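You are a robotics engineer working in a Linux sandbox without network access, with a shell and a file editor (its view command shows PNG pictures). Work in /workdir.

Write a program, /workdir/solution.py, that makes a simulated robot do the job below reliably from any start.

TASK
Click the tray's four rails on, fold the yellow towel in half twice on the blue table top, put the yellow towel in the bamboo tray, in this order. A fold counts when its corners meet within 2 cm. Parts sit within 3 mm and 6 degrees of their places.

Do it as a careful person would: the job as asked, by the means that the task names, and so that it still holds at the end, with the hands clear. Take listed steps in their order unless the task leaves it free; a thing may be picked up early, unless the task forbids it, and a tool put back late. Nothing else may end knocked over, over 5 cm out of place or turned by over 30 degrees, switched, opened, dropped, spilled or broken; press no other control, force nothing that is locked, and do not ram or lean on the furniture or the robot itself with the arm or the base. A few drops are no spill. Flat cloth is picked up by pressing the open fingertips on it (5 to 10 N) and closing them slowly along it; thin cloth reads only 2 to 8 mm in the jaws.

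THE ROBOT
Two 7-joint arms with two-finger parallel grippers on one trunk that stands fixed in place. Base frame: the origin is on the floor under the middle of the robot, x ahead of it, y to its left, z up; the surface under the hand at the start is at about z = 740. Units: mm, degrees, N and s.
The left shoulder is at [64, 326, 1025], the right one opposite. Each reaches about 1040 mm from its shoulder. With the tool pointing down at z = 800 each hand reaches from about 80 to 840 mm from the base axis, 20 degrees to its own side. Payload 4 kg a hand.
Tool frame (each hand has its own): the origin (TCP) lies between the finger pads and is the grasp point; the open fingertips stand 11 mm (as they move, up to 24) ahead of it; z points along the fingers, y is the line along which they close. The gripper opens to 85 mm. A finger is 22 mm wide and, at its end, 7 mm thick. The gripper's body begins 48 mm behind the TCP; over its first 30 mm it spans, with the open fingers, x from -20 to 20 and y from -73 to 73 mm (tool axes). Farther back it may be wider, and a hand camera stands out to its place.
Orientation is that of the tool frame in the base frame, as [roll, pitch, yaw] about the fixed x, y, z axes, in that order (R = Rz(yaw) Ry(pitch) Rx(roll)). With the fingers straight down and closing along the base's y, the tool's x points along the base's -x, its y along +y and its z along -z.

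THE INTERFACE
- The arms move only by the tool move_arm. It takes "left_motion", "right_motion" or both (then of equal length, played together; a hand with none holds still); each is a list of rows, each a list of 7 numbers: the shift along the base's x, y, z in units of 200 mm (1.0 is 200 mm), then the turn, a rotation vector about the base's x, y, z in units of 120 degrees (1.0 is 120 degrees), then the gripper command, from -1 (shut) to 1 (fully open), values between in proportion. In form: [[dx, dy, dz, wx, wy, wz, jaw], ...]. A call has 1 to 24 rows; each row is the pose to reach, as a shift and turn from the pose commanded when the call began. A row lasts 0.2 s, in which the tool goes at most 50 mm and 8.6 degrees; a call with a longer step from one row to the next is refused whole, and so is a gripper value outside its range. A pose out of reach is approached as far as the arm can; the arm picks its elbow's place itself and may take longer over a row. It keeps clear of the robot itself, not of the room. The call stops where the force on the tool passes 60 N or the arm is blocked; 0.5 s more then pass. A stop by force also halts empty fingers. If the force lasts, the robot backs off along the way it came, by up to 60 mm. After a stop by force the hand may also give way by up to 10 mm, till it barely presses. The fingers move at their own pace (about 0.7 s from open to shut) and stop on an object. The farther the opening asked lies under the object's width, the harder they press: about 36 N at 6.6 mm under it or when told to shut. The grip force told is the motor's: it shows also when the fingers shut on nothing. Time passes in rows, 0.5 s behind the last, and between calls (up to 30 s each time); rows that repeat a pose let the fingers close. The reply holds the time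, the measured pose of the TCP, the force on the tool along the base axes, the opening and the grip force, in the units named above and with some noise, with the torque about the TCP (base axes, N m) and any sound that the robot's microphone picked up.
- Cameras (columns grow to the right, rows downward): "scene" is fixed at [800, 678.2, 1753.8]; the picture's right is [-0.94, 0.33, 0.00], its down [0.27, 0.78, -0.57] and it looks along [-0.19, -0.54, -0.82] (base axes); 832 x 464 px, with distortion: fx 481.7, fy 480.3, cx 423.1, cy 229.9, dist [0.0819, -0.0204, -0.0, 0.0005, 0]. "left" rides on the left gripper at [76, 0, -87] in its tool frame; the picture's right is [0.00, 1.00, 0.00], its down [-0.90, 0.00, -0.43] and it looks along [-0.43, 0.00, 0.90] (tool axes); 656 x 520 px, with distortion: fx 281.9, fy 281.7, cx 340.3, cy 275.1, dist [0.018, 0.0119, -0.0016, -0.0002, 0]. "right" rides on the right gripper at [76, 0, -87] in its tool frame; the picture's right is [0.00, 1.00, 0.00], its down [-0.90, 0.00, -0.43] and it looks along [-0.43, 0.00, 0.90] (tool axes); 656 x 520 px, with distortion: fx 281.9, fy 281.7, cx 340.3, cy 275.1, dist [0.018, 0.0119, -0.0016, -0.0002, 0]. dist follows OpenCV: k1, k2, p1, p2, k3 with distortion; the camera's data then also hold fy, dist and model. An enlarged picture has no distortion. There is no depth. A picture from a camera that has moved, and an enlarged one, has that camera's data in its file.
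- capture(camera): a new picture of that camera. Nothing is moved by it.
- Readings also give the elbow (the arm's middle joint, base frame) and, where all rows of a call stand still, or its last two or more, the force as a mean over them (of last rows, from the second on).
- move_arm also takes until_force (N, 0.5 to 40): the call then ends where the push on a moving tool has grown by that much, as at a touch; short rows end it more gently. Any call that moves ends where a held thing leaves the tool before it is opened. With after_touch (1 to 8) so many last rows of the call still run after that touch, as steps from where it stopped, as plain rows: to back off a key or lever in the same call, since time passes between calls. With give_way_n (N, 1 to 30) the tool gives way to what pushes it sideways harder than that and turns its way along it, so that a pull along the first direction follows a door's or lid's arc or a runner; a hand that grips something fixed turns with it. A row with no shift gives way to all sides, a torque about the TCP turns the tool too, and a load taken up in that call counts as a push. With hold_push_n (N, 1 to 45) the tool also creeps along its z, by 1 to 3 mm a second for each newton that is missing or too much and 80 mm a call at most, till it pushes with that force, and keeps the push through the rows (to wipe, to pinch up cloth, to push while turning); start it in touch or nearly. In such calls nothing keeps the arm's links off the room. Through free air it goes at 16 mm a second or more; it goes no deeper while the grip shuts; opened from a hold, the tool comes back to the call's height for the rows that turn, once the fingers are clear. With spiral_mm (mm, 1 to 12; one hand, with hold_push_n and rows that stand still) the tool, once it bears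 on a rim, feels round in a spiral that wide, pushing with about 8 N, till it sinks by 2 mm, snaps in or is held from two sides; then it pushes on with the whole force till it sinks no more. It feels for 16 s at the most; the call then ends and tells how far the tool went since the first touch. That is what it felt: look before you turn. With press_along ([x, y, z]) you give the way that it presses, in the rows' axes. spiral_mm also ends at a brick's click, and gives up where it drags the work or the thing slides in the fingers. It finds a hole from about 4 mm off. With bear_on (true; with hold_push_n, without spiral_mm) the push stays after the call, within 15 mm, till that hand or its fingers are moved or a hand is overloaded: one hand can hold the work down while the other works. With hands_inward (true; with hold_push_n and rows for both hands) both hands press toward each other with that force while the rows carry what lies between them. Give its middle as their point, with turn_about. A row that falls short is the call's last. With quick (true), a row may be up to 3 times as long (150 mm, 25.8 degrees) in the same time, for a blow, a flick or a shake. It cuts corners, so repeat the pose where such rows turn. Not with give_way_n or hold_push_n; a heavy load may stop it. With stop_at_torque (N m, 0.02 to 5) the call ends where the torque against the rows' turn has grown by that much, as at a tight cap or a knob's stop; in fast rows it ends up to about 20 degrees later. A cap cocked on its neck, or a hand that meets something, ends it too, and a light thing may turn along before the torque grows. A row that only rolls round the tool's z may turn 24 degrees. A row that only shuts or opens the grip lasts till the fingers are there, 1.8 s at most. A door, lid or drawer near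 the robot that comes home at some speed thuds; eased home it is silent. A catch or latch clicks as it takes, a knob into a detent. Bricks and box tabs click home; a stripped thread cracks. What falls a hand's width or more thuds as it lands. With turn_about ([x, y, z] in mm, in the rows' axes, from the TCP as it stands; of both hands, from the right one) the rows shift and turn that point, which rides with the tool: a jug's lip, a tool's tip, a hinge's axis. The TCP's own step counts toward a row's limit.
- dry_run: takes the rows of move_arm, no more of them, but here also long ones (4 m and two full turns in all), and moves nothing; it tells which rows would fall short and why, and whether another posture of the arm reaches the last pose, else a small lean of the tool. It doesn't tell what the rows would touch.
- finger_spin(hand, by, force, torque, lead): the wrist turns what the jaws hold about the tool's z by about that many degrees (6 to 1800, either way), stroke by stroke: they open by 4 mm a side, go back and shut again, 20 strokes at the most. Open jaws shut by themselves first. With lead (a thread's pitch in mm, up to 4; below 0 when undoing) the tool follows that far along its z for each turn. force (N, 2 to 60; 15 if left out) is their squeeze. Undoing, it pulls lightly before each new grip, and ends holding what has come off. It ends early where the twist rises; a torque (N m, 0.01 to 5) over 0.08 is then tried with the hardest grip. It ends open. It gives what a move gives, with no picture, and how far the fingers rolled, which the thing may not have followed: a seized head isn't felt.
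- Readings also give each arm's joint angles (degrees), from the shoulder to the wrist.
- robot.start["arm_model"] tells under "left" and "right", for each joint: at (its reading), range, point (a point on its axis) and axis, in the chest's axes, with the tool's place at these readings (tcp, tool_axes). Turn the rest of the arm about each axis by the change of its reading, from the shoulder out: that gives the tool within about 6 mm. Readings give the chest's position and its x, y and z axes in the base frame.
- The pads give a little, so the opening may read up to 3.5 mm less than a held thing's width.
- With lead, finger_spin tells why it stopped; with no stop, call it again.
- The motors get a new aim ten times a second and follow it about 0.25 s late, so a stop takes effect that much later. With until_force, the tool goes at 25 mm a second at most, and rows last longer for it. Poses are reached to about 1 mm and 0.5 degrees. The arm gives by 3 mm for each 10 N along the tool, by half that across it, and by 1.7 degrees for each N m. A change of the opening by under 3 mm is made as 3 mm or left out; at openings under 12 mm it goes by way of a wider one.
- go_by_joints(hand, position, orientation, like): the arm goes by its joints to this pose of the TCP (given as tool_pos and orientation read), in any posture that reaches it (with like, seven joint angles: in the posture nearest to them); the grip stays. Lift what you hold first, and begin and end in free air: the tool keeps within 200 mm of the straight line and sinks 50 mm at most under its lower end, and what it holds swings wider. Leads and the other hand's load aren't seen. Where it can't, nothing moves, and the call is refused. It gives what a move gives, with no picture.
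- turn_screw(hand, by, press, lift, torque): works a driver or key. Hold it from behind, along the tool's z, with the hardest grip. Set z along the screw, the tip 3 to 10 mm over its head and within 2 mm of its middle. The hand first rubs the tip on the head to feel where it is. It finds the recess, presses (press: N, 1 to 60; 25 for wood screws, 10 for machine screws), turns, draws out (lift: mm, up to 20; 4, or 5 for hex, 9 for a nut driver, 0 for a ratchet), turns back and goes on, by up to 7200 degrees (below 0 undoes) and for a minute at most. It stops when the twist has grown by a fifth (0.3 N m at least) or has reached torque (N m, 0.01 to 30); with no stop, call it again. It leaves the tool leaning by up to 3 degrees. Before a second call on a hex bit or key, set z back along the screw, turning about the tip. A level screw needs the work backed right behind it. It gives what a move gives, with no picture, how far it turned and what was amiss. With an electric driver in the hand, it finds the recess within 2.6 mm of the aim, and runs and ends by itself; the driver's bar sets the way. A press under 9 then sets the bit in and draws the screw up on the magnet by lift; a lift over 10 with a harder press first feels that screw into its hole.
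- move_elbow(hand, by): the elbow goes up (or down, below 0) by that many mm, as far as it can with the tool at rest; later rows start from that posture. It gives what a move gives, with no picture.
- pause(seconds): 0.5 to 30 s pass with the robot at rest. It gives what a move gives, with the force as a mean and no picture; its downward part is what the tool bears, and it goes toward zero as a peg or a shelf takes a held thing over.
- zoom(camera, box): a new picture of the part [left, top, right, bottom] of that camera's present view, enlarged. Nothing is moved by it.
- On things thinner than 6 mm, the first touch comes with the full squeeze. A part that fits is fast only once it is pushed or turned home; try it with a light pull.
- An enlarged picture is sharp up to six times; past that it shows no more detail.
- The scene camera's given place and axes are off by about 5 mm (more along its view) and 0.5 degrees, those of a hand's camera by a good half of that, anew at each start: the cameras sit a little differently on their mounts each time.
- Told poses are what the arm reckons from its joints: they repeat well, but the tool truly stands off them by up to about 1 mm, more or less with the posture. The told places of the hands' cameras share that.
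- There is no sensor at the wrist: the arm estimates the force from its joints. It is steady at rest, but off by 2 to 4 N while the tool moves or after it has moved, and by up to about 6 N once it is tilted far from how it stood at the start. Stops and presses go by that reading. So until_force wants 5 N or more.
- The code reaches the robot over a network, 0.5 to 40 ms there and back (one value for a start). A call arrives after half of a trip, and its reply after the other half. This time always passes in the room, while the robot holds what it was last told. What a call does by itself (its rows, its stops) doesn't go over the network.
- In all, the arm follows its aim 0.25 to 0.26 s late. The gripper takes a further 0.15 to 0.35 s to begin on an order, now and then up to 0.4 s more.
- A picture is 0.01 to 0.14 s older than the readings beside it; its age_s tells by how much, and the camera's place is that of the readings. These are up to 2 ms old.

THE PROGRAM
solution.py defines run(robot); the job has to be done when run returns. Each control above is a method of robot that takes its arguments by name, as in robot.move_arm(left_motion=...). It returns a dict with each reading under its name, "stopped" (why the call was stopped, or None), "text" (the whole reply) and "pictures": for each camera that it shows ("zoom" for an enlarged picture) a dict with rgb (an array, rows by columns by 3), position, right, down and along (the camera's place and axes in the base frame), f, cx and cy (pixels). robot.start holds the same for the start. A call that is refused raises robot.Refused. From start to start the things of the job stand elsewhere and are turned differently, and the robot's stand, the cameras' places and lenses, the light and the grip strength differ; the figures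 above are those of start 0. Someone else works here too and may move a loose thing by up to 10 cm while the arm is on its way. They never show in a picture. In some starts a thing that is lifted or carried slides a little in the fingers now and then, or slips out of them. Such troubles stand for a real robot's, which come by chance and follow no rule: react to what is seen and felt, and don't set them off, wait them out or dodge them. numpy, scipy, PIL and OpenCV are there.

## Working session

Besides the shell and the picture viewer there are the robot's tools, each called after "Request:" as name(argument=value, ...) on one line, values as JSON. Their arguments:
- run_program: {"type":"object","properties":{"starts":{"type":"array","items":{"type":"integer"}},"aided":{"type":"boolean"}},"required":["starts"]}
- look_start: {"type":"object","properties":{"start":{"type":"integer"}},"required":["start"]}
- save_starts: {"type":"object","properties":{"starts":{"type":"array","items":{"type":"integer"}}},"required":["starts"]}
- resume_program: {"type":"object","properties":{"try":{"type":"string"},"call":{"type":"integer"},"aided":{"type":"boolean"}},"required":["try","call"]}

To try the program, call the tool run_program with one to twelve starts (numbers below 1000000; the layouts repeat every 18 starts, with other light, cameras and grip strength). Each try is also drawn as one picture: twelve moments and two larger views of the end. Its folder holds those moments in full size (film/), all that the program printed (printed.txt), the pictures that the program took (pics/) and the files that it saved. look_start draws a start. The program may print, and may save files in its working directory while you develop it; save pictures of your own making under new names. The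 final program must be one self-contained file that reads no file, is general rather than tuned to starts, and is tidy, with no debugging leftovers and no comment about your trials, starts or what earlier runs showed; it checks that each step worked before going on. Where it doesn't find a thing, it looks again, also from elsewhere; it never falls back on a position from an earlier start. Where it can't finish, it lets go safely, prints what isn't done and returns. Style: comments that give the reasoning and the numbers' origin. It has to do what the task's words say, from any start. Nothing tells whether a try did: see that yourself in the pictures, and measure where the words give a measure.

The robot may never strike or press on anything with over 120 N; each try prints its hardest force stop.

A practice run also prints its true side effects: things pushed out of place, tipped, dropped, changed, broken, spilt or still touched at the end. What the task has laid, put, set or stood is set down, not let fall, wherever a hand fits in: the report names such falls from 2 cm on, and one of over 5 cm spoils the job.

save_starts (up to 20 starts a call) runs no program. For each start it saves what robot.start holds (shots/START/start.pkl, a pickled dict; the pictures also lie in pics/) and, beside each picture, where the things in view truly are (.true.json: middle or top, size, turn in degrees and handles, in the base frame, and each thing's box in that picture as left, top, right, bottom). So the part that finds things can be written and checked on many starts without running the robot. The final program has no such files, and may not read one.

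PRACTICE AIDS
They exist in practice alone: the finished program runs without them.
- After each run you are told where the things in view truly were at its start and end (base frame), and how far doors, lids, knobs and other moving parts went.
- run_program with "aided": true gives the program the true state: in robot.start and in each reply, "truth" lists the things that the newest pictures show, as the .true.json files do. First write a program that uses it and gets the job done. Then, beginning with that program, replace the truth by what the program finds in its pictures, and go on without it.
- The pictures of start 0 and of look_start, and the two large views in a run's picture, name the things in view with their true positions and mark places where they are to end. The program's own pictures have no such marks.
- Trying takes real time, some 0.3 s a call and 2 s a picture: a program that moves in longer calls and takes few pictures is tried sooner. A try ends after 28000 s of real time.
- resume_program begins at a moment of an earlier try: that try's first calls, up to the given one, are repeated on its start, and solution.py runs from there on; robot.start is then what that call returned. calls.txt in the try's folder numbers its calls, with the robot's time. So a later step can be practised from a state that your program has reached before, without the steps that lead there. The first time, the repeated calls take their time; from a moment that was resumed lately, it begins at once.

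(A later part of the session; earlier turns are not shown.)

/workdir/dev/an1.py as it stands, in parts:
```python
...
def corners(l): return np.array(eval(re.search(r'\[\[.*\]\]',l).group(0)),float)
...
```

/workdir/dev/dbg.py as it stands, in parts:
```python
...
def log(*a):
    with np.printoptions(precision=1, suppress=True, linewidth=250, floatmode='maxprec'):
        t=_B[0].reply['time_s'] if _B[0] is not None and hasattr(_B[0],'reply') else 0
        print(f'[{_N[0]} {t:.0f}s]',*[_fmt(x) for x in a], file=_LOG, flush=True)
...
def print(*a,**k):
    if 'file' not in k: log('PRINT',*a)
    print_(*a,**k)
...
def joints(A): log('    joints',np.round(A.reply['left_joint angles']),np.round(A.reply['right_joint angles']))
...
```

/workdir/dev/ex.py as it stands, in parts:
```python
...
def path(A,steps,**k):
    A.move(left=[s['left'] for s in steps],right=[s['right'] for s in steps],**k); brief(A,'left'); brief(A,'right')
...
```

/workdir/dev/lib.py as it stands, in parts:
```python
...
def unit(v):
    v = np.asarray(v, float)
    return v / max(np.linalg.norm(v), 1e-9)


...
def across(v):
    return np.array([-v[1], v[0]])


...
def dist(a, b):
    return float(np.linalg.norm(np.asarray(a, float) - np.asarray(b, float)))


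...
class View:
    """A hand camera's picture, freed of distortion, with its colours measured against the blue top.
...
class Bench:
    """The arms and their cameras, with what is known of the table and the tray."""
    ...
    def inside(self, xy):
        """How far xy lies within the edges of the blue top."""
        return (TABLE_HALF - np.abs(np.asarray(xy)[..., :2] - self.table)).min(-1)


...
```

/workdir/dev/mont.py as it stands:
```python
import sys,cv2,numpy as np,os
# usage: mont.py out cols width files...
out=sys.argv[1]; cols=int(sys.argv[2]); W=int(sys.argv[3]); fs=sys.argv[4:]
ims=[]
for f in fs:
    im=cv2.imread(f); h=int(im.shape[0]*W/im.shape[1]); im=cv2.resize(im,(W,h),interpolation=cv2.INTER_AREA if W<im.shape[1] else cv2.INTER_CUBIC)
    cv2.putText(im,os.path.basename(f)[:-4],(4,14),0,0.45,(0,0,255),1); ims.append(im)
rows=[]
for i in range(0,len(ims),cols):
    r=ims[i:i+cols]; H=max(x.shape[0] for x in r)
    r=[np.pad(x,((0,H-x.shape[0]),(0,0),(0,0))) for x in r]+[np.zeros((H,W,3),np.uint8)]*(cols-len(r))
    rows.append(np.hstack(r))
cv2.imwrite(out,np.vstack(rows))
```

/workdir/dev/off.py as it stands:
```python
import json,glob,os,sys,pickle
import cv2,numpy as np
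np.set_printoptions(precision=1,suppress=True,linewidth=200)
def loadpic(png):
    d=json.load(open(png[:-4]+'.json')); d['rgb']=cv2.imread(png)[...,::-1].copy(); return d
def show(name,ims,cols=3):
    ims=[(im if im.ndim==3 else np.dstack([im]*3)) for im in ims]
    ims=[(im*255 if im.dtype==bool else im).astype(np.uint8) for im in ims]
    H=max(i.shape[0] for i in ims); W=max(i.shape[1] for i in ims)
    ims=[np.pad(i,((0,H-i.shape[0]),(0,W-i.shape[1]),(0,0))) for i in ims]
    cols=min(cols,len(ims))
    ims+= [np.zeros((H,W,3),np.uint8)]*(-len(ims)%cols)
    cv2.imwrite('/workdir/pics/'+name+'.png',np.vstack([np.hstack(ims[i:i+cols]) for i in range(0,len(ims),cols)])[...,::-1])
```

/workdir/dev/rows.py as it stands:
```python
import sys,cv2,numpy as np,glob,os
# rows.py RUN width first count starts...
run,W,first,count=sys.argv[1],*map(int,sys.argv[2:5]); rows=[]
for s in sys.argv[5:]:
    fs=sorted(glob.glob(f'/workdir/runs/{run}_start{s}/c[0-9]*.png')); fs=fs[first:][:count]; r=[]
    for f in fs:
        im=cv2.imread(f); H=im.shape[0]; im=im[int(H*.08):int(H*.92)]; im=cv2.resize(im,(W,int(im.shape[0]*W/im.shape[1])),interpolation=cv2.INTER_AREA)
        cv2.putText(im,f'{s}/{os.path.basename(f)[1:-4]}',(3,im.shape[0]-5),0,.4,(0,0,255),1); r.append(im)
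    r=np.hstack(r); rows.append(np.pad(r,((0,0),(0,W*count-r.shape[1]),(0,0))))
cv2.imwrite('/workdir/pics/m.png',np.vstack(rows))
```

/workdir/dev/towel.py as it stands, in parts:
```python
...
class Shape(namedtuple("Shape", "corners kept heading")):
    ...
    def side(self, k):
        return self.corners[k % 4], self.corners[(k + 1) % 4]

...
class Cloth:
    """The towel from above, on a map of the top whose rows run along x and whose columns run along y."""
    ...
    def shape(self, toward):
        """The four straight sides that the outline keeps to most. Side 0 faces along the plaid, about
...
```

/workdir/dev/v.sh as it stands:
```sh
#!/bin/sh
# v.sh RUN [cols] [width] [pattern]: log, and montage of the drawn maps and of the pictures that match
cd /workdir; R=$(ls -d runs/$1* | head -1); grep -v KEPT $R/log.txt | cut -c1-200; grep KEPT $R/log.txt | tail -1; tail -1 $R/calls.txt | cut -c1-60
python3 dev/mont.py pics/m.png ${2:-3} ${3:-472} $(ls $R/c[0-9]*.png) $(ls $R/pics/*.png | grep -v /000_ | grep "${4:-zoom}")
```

Request:
resume_program(try="044_start42", call=199, aided=true)

```text
start 42: the program ran to its end; ended at 354 s after 34 calls; force stops 0; side effects: none; picture: runs/050_start42/film.png
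truly, at the start (base frame, mm): bamboo tray middle [626.0, -293.0, 758.0], turned -28.0 degrees; long tray rail middle [453.0, 408.0, 753.0], turned -92.0 degrees; long tray rail middle [520.0, 298.0, 753.0], turned -101.0 degrees; short tray rail middle [525.0, 214.0, 747.0], turned 7.0 degrees; short tray rail middle [437.0, 31.0, 747.0], turned -98.0 degrees; yellow towel middle [569.0, 9.0, 760.0], its own corners [[508.0, 109.0, 741.0], [505.0, -34.0, 741.0], [683.0, -53.0, 741.0], [629.0, 137.0, 741.0]], 22% lying open; blue table top top [621.0, -15.0, 740.0], turned 90.0 degrees; bamboo tray top [626.0, -293.0, 748.0], turned 152.0 degrees; cutlery divider middle [461.0, 560.0, 795.0], turned -90.0 degrees; cutlery divider middle [425.0, 560.0, 795.0], turned -90.0 degrees; cutlery holder middle [558.0, 560.0, 784.0], turned -90.0 degrees; divider packing middle [443.0, 560.0, 752.0], turned -90.0 degrees; drain bung middle [363.0, 560.0, 751.0], turned -90.0 degrees
truly, at the end (base frame, mm): bamboo tray middle [626.0, -293.0, 758.0], turned -28.0 degrees; long tray rail middle [532.0, -244.0, 779.0], turned 152.0 degrees; long tray rail middle [720.0, -342.0, 779.0], turned -28.0 degrees; short tray rail middle [560.0, -420.0, 779.0], turned -28.0 degrees; short tray rail middle [692.0, -166.0, 779.0], turned -28.0 degrees; yellow towel middle [544.0, 157.0, 741.0], its own corners [[387.0, 386.0, 741.0], [389.0, -67.0, 741.0], [703.0, -70.0, 741.0], [703.0, 384.0, 741.0]], 99% lying open; blue table top top [621.0, -15.0, 740.0], turned 90.0 degrees; bamboo tray top [626.0, -293.0, 748.0], turned 152.0 degrees; cutlery divider middle [425.0, 560.0, 795.0], turned -90.0 degrees; cutlery divider middle [461.0, 560.0, 795.0], turned -90.0 degrees;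 drain bung middle [363.0, 560.0, 751.0], turned -90.0 degrees; divider packing middle [443.0, 560.0, 752.0], turned -90.0 degrees; cutlery holder middle [558.0, 560.0, 784.0], turned -90.0 degrees; glass prong middle [447.0, 645.0, 801.0], turned -90.0 degrees; glass prong middle [491.0, 645.0, 801.0], turned -90.0 degrees; glass prong middle [535.0, 645.0, 801.0], turned -90.0 degrees
```

```bash
cd /workdir; dev/v.sh 050 3 600
```

```text
[1 308s] [[699.1 -68.7]
 [704.1 366.6]
 [393.2 378.7]
 [393.5 -23.1]] [1.  1.  1.  0.7] [309.6 418.6]
[7 316s] < press_down None [655.1   7.5] [439.   40.2]
[12 326s] see 0.80 [[387,395,741],[395,47,741],[701,31,741],[701,402,742]] (348 306 371 314 481 469) 0.79 779
[18 333s] < press_down None [691.1 390.2] [691.3  46.3]
[23 341s] see 0.93 [[391,392,741],[397,-8,741],[698,-70,741],[706,384,741]] (400 307 454 315 555 499) 0.91 767
[27 347s] < press_down None [407.2 380. ] [411.4   4.3]
[32 354s] see 1.02 [[387,386,741],[389,-67,741],[703,-70,741],[703,384,741]] (453 314 454 316 555 550) 0.99 746
233 353.9 s zoom
```

View /workdir/pics/m.png

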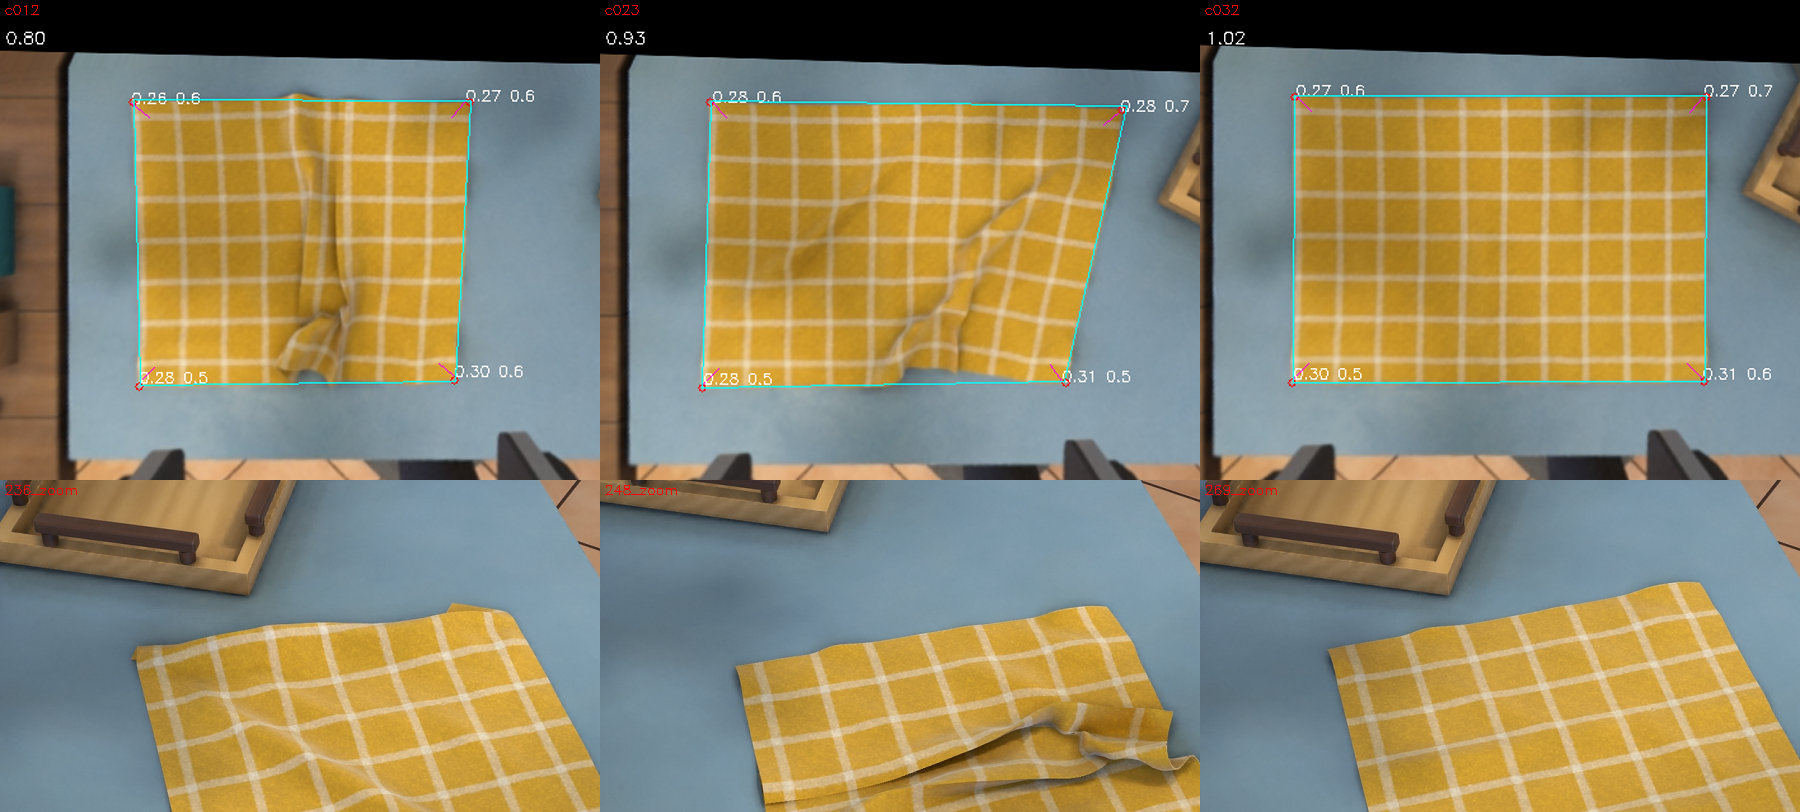

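```bash
cd /workdir/dev; cat t6.py t7.py ld.py; ls ../runs/044_start40/*.pkl ../runs/044_start40/pics | tail -32 | tr '\n' ' '
```

```text
from t3 import *
def fake2(png,state):
    b=types.SimpleNamespace(); vars(b).update(pickle.load(open(f'/workdir/runs/{state}/state.pkl','rb')))
    b.inside=lambda xy: Bench.inside(b,xy)
    return b,View(loadpic(png),b.mount['right'],85,b.tint['right'])
if __name__=='__main__':
  from scipy.signal import find_peaks
  ims=[]
  for f,c in ((sorted(glob.glob('/workdir/runs/041_start19/pics/*_right.png'))[-2],[[399,296],[448,-127],[714,-115],[713,278]]),('/workdir/runs/040_start19/pics/207_right.png',[[420,267],[428,-167],[678,-181],[730,222]]),('/workdir/runs/031_start19/pics/219_right.png',[[445,-64],[795,-72],[772,230],[375,205]])):
    b,v=fake2(f,'029_start19'); c=np.array(c,float); C=Cloth(b,v)
    L=grid(C.middle,180,(250,290),742,.9); ims.append(np.clip(v.sample(L,np.exp(v.log)-12),0,255))
    for a,e,o in ((0,1,3),(3,2,0),(1,0,2),(2,3,1)):
        d=unit(c[e]-c[a]); n=across(d)*np.sign(across(d)@(c[o]-c[a]))
        s=np.arange(-20,470,.5); P=c[a]+s[:,None,None]*d+np.arange(30,56,2)[None,:,None]*n
        y=v.sample(np.dstack([P,np.full(P.shape[:2],742)]),v.yellow).mean(1)
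        k,_=find_peaks(-y,prominence=.15); on=s[y>.35]
        print(a,e,'edges',on[0],on[-1],s[k])
  show('m',ims,3)
from t6 import *
exec(open('towelwork.py').read())
import time
for f in ['041_start19/pics/%s_right.png'%k for k in (177,188,203,213,223,233)]+['040_start19/pics/207_right.png','031_start19/pics/219_right.png','031_start19/pics/198_right.png']+[x[14:] for x in sorted(glob.glob('/workdir/runs/032_start19/pics/*_right.png'))]:
    C=Cloth(*fake2('/workdir/runs/'+f,'029_start19')); t=time.time(); S=C.shape(0); print(f,S.size,S.kept*100,first_crease(C),'%.2f'%(time.time()-t))
import sys; sys.path.insert(0,'/workdir/dev')
from off import *
for _f in ('lib','tray','rails','towel'):
    if os.path.exists(f'/workdir/dev/{_f}.py'): exec(compile(open(f'/workdir/dev/{_f}.py').read(),_f,'exec'))
def truths(s):
    T={}
    for c in ('scene','left','right'):
        for t in json.load(open(f'/workdir/shots/{s}/pics/000_{c}.true.json'))['things']:
            T[(t['name'],tuple(t.get('centre',t.get('top'))))]=t
    return list(T.values())
197_right.json 197_right.png 206_right.json 206_right.png 208_right.json 208_right.png 211_right.json 211_right.png 218_right.json 218_right.png 221_right.json 221_right.png 228_right.json 228_right.png 231_right.json 231_right.png 238_right.json 238_right.png 241_right.json 241_right.png 248_right.json 248_right.png 250_right.json 250_right.png 258_right.json 258_right.png 260_right.json 260_right.png 267_right.json 267_right.png 270_right.json 270_right.png 
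```

```bash
cd /workdir/dev; cat > ds.py <<'E'
from t3 import *
import re,os
def sights(rundir):
    """(call, bench, view, true corners) for every see_towel of that try"""
    calls=[l.split() for l in open(rundir+'/calls.txt') if re.match(r'\d+ ',l)]
    caps=[int(c[0]) for c in calls if c[3] in('capture','zoom')]
    pics=[p for p in sorted(glob.glob(rundir+'/pics/*.png'),key=lambda p:int(os.path.basename(p).split('_')[0])) if '/000_' not in p]
    pic=dict(zip(caps[::-1],pics[::-1])); L=open(rundir+'/log.txt').read()
    off=len(calls)-max(int(x) for x in re.findall(r'^(\d+) ',open(rundir+'/joints.txt').read(),re.M)); off=off if off>10 else 0
    for m in re.finditer(r'\[(\d+) \d+s\] see \S+ (\S+)',L):
        n=int(m[1]); f=f'{rundir}/state{n}.pkl'
        if not os.path.exists(f): continue
        b=types.SimpleNamespace(); vars(b).update(pickle.load(open(f,'rb'))); b.inside=lambda xy,b=b: Bench.inside(b,xy)
        k=n+off if n+off in pic else min(pic,key=lambda k:abs(k-n-off))
        yield n,b,View(loadpic(pic[k]),b.mount['right'],85,b.tint['right']),np.array(eval(m[2]),float) if m[2][0]=='[' else None
E
cat > t8.py <<'E'
from ds import *
np.set_printoptions(precision=0,suppress=True,linewidth=200)
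for d in sorted(glob.glob('/workdir/runs/044_*'))+['/workdir/runs/050_start42']:
    for n,b,v,c in sights(d):
        C=Cloth(b,v)
        if C.area<0.78: continue
        S=C.shape(0); inn=[];out=[]
        for k in range(4):
            a,e=S.side(k); P=np.linspace(a,e,60); dd=np.linalg.norm(P[:,None]-C.outline,axis=2).min(1); inn.append(dd.max())
            nrm=-across(unit(e-a)); out.append(((C.outline-a)@nrm).max())
        err=np.linalg.norm(S.corners[[2,3,0,1]]-c[:,:2],axis=1)
        print(d[-2:],n,f'{C.area:.2f}',np.array([dist(*S.side(k)) for k in range(4)]),'dg %3d'%(dist(*S.corners[[0,2]])-dist(*S.corners[[1,3]])),'in',np.array(inn),'out',np.array(out),'err',err)
E
python3 t8.py
```

```text
36 205 0.85 [429. 311. 376. 283.] dg  -4 in [ 4.  4.  9. 18.] out [ 3.  1. 11. 19.] err [ 3. 43. 12.  1.]
36 214 0.90 [436. 313. 382. 310.] dg  61 in [ 3.  5.  7. 22.] out [ 1.  2.  1. 24.] err [ 1. 63. 13.  3.]
38 179 0.99 [453. 307. 449. 312.] dg  -3 in [2. 3. 3. 3.] out [2. 1. 3. 2.] err [5. 4. 3. 3.]
39 165 0.92 [410. 316. 476. 287.] dg -29 in [ 3.  6. 43. 43.] out [ 1.  3.  2. 20.] err [ 5. 42.  6.  2.]
39 174 0.98 [440. 315. 457. 303.] dg -13 in [ 3.  3. 16. 16.] out [1. 2. 1. 2.] err [ 5. 13. 15.  3.]
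40 204 0.81 [448. 274. 441. 251.] dg  41 in [ 6.  4. 25. 38.] out [ 2.  4. 33.  1.] err [35. 15.  3.  6.]
40 213 0.94 [451. 278. 445. 297.] dg  -2 in [ 4.  4. 25.  4.] out [ 1.  1. 33.  2.] err [37. 20.  2.  3.]
40 222 0.96 [449. 296. 450. 299.] dg   5 in [ 4.  4. 15.  5.] out [ 2.  1. 16.  2.] err [17. 16.  2.  3.]
40 231 0.97 [450. 292. 450. 302.] dg   0 in [ 3.  4. 18.  4.] out [ 1.  1. 20.  2.] err [21. 13.  2.  4.]
41 209 0.82 [454. 294. 398. 300.] dg  65 in [ 6.  5. 55.  6.] out [ 1.  3. 13.  2.] err [17. 17.  4.  5.]
41 218 0.98 [452. 316. 447. 295.] dg   8 in [ 6.  6. 13.  3.] out [ 1.  3. 15.  2.] err [ 3. 17.  2.  7.]
42 190 0.87 [421. 301. 393. 293.] dg -34 in [ 5.  3.  9. 15.] out [ 6.  2. 10. 21.] err [13. 54. 13.  2.]
42 199 0.92 [435. 311. 402. 310.] dg  44 in [ 6.  3.  3. 16.] out [ 6.  1. -1. 21.] err [ 0. 52. 10.  4.]
46 150 0.93 [450. 315. 413. 298.] dg  67 in [ 8.  6.  6. 21.] out [ 3.  5.  1. 28.] err [ 3. 40. 10. 10.]
47 153 0.98 [449. 307. 451. 310.] dg  -8 in [5. 3. 5. 6.] out [3. 1. 4. 1.] err [7. 3. 7. 4.]
48 264 0.92 [454. 279. 435. 281.] dg  27 in [ 7.  5. 29.  7.] out [ 2.  5. 33.  2.] err [32. 32.  6.  4.]
48 273 0.92 [452. 276. 436. 288.] dg  23 in [ 8.  6. 27.  8.] out [ 2.  8. 35.  1.] err [33. 23.  4.  5.]
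48 282 0.92 [456. 278. 436. 288.] dg  20 in [ 6.  4. 26.  6.] out [ 2.  4. 33.  2.] err [32. 24.  4.  2.]
48 291 0.93 [454. 288. 438. 279.] dg  25 in [ 6.  4. 29.  6.] out [ 1.  4. 33.  2.] err [28. 32.  5.  2.]
48 300 0.93 [454. 288. 437. 278.] dg  25 in [ 7.  4. 29.  7.] out [ 1.  4. 33.  2.] err [27. 32.  4.  3.]
51 165 0.94 [405. 313. 463. 300.] dg  -4 in [ 4.  8. 13. 13.] out [ 5. 10.  1.  4.] err [ 3. 12. 28. 15.]
```

```bash
cd /workdir; python3 dev/rows.py 044 400 -5 5 40 48 50; python3 - <<'E'
import cv2,numpy as np
m=cv2.imread('/workdir/pics/m.png')
a=cv2.imread('/workdir/runs/044_start48/film/'+sorted(__import__('os').listdir('/workdir/runs/044_start48/film'))[-1]); print(a.shape, sorted(__import__('os').listdir('/workdir/runs/044_start48/film')))
E
```

```text
(400, 640, 3) ['00_0s.png', '01_33s.png', '02_61s.png', '03_79s.png', '04_104s.png', '05_132s.png', '06_168s.png', '07_212s.png', '08_271s.png', '09_320s.png', '10_396s.png', '11_476s.png']
```

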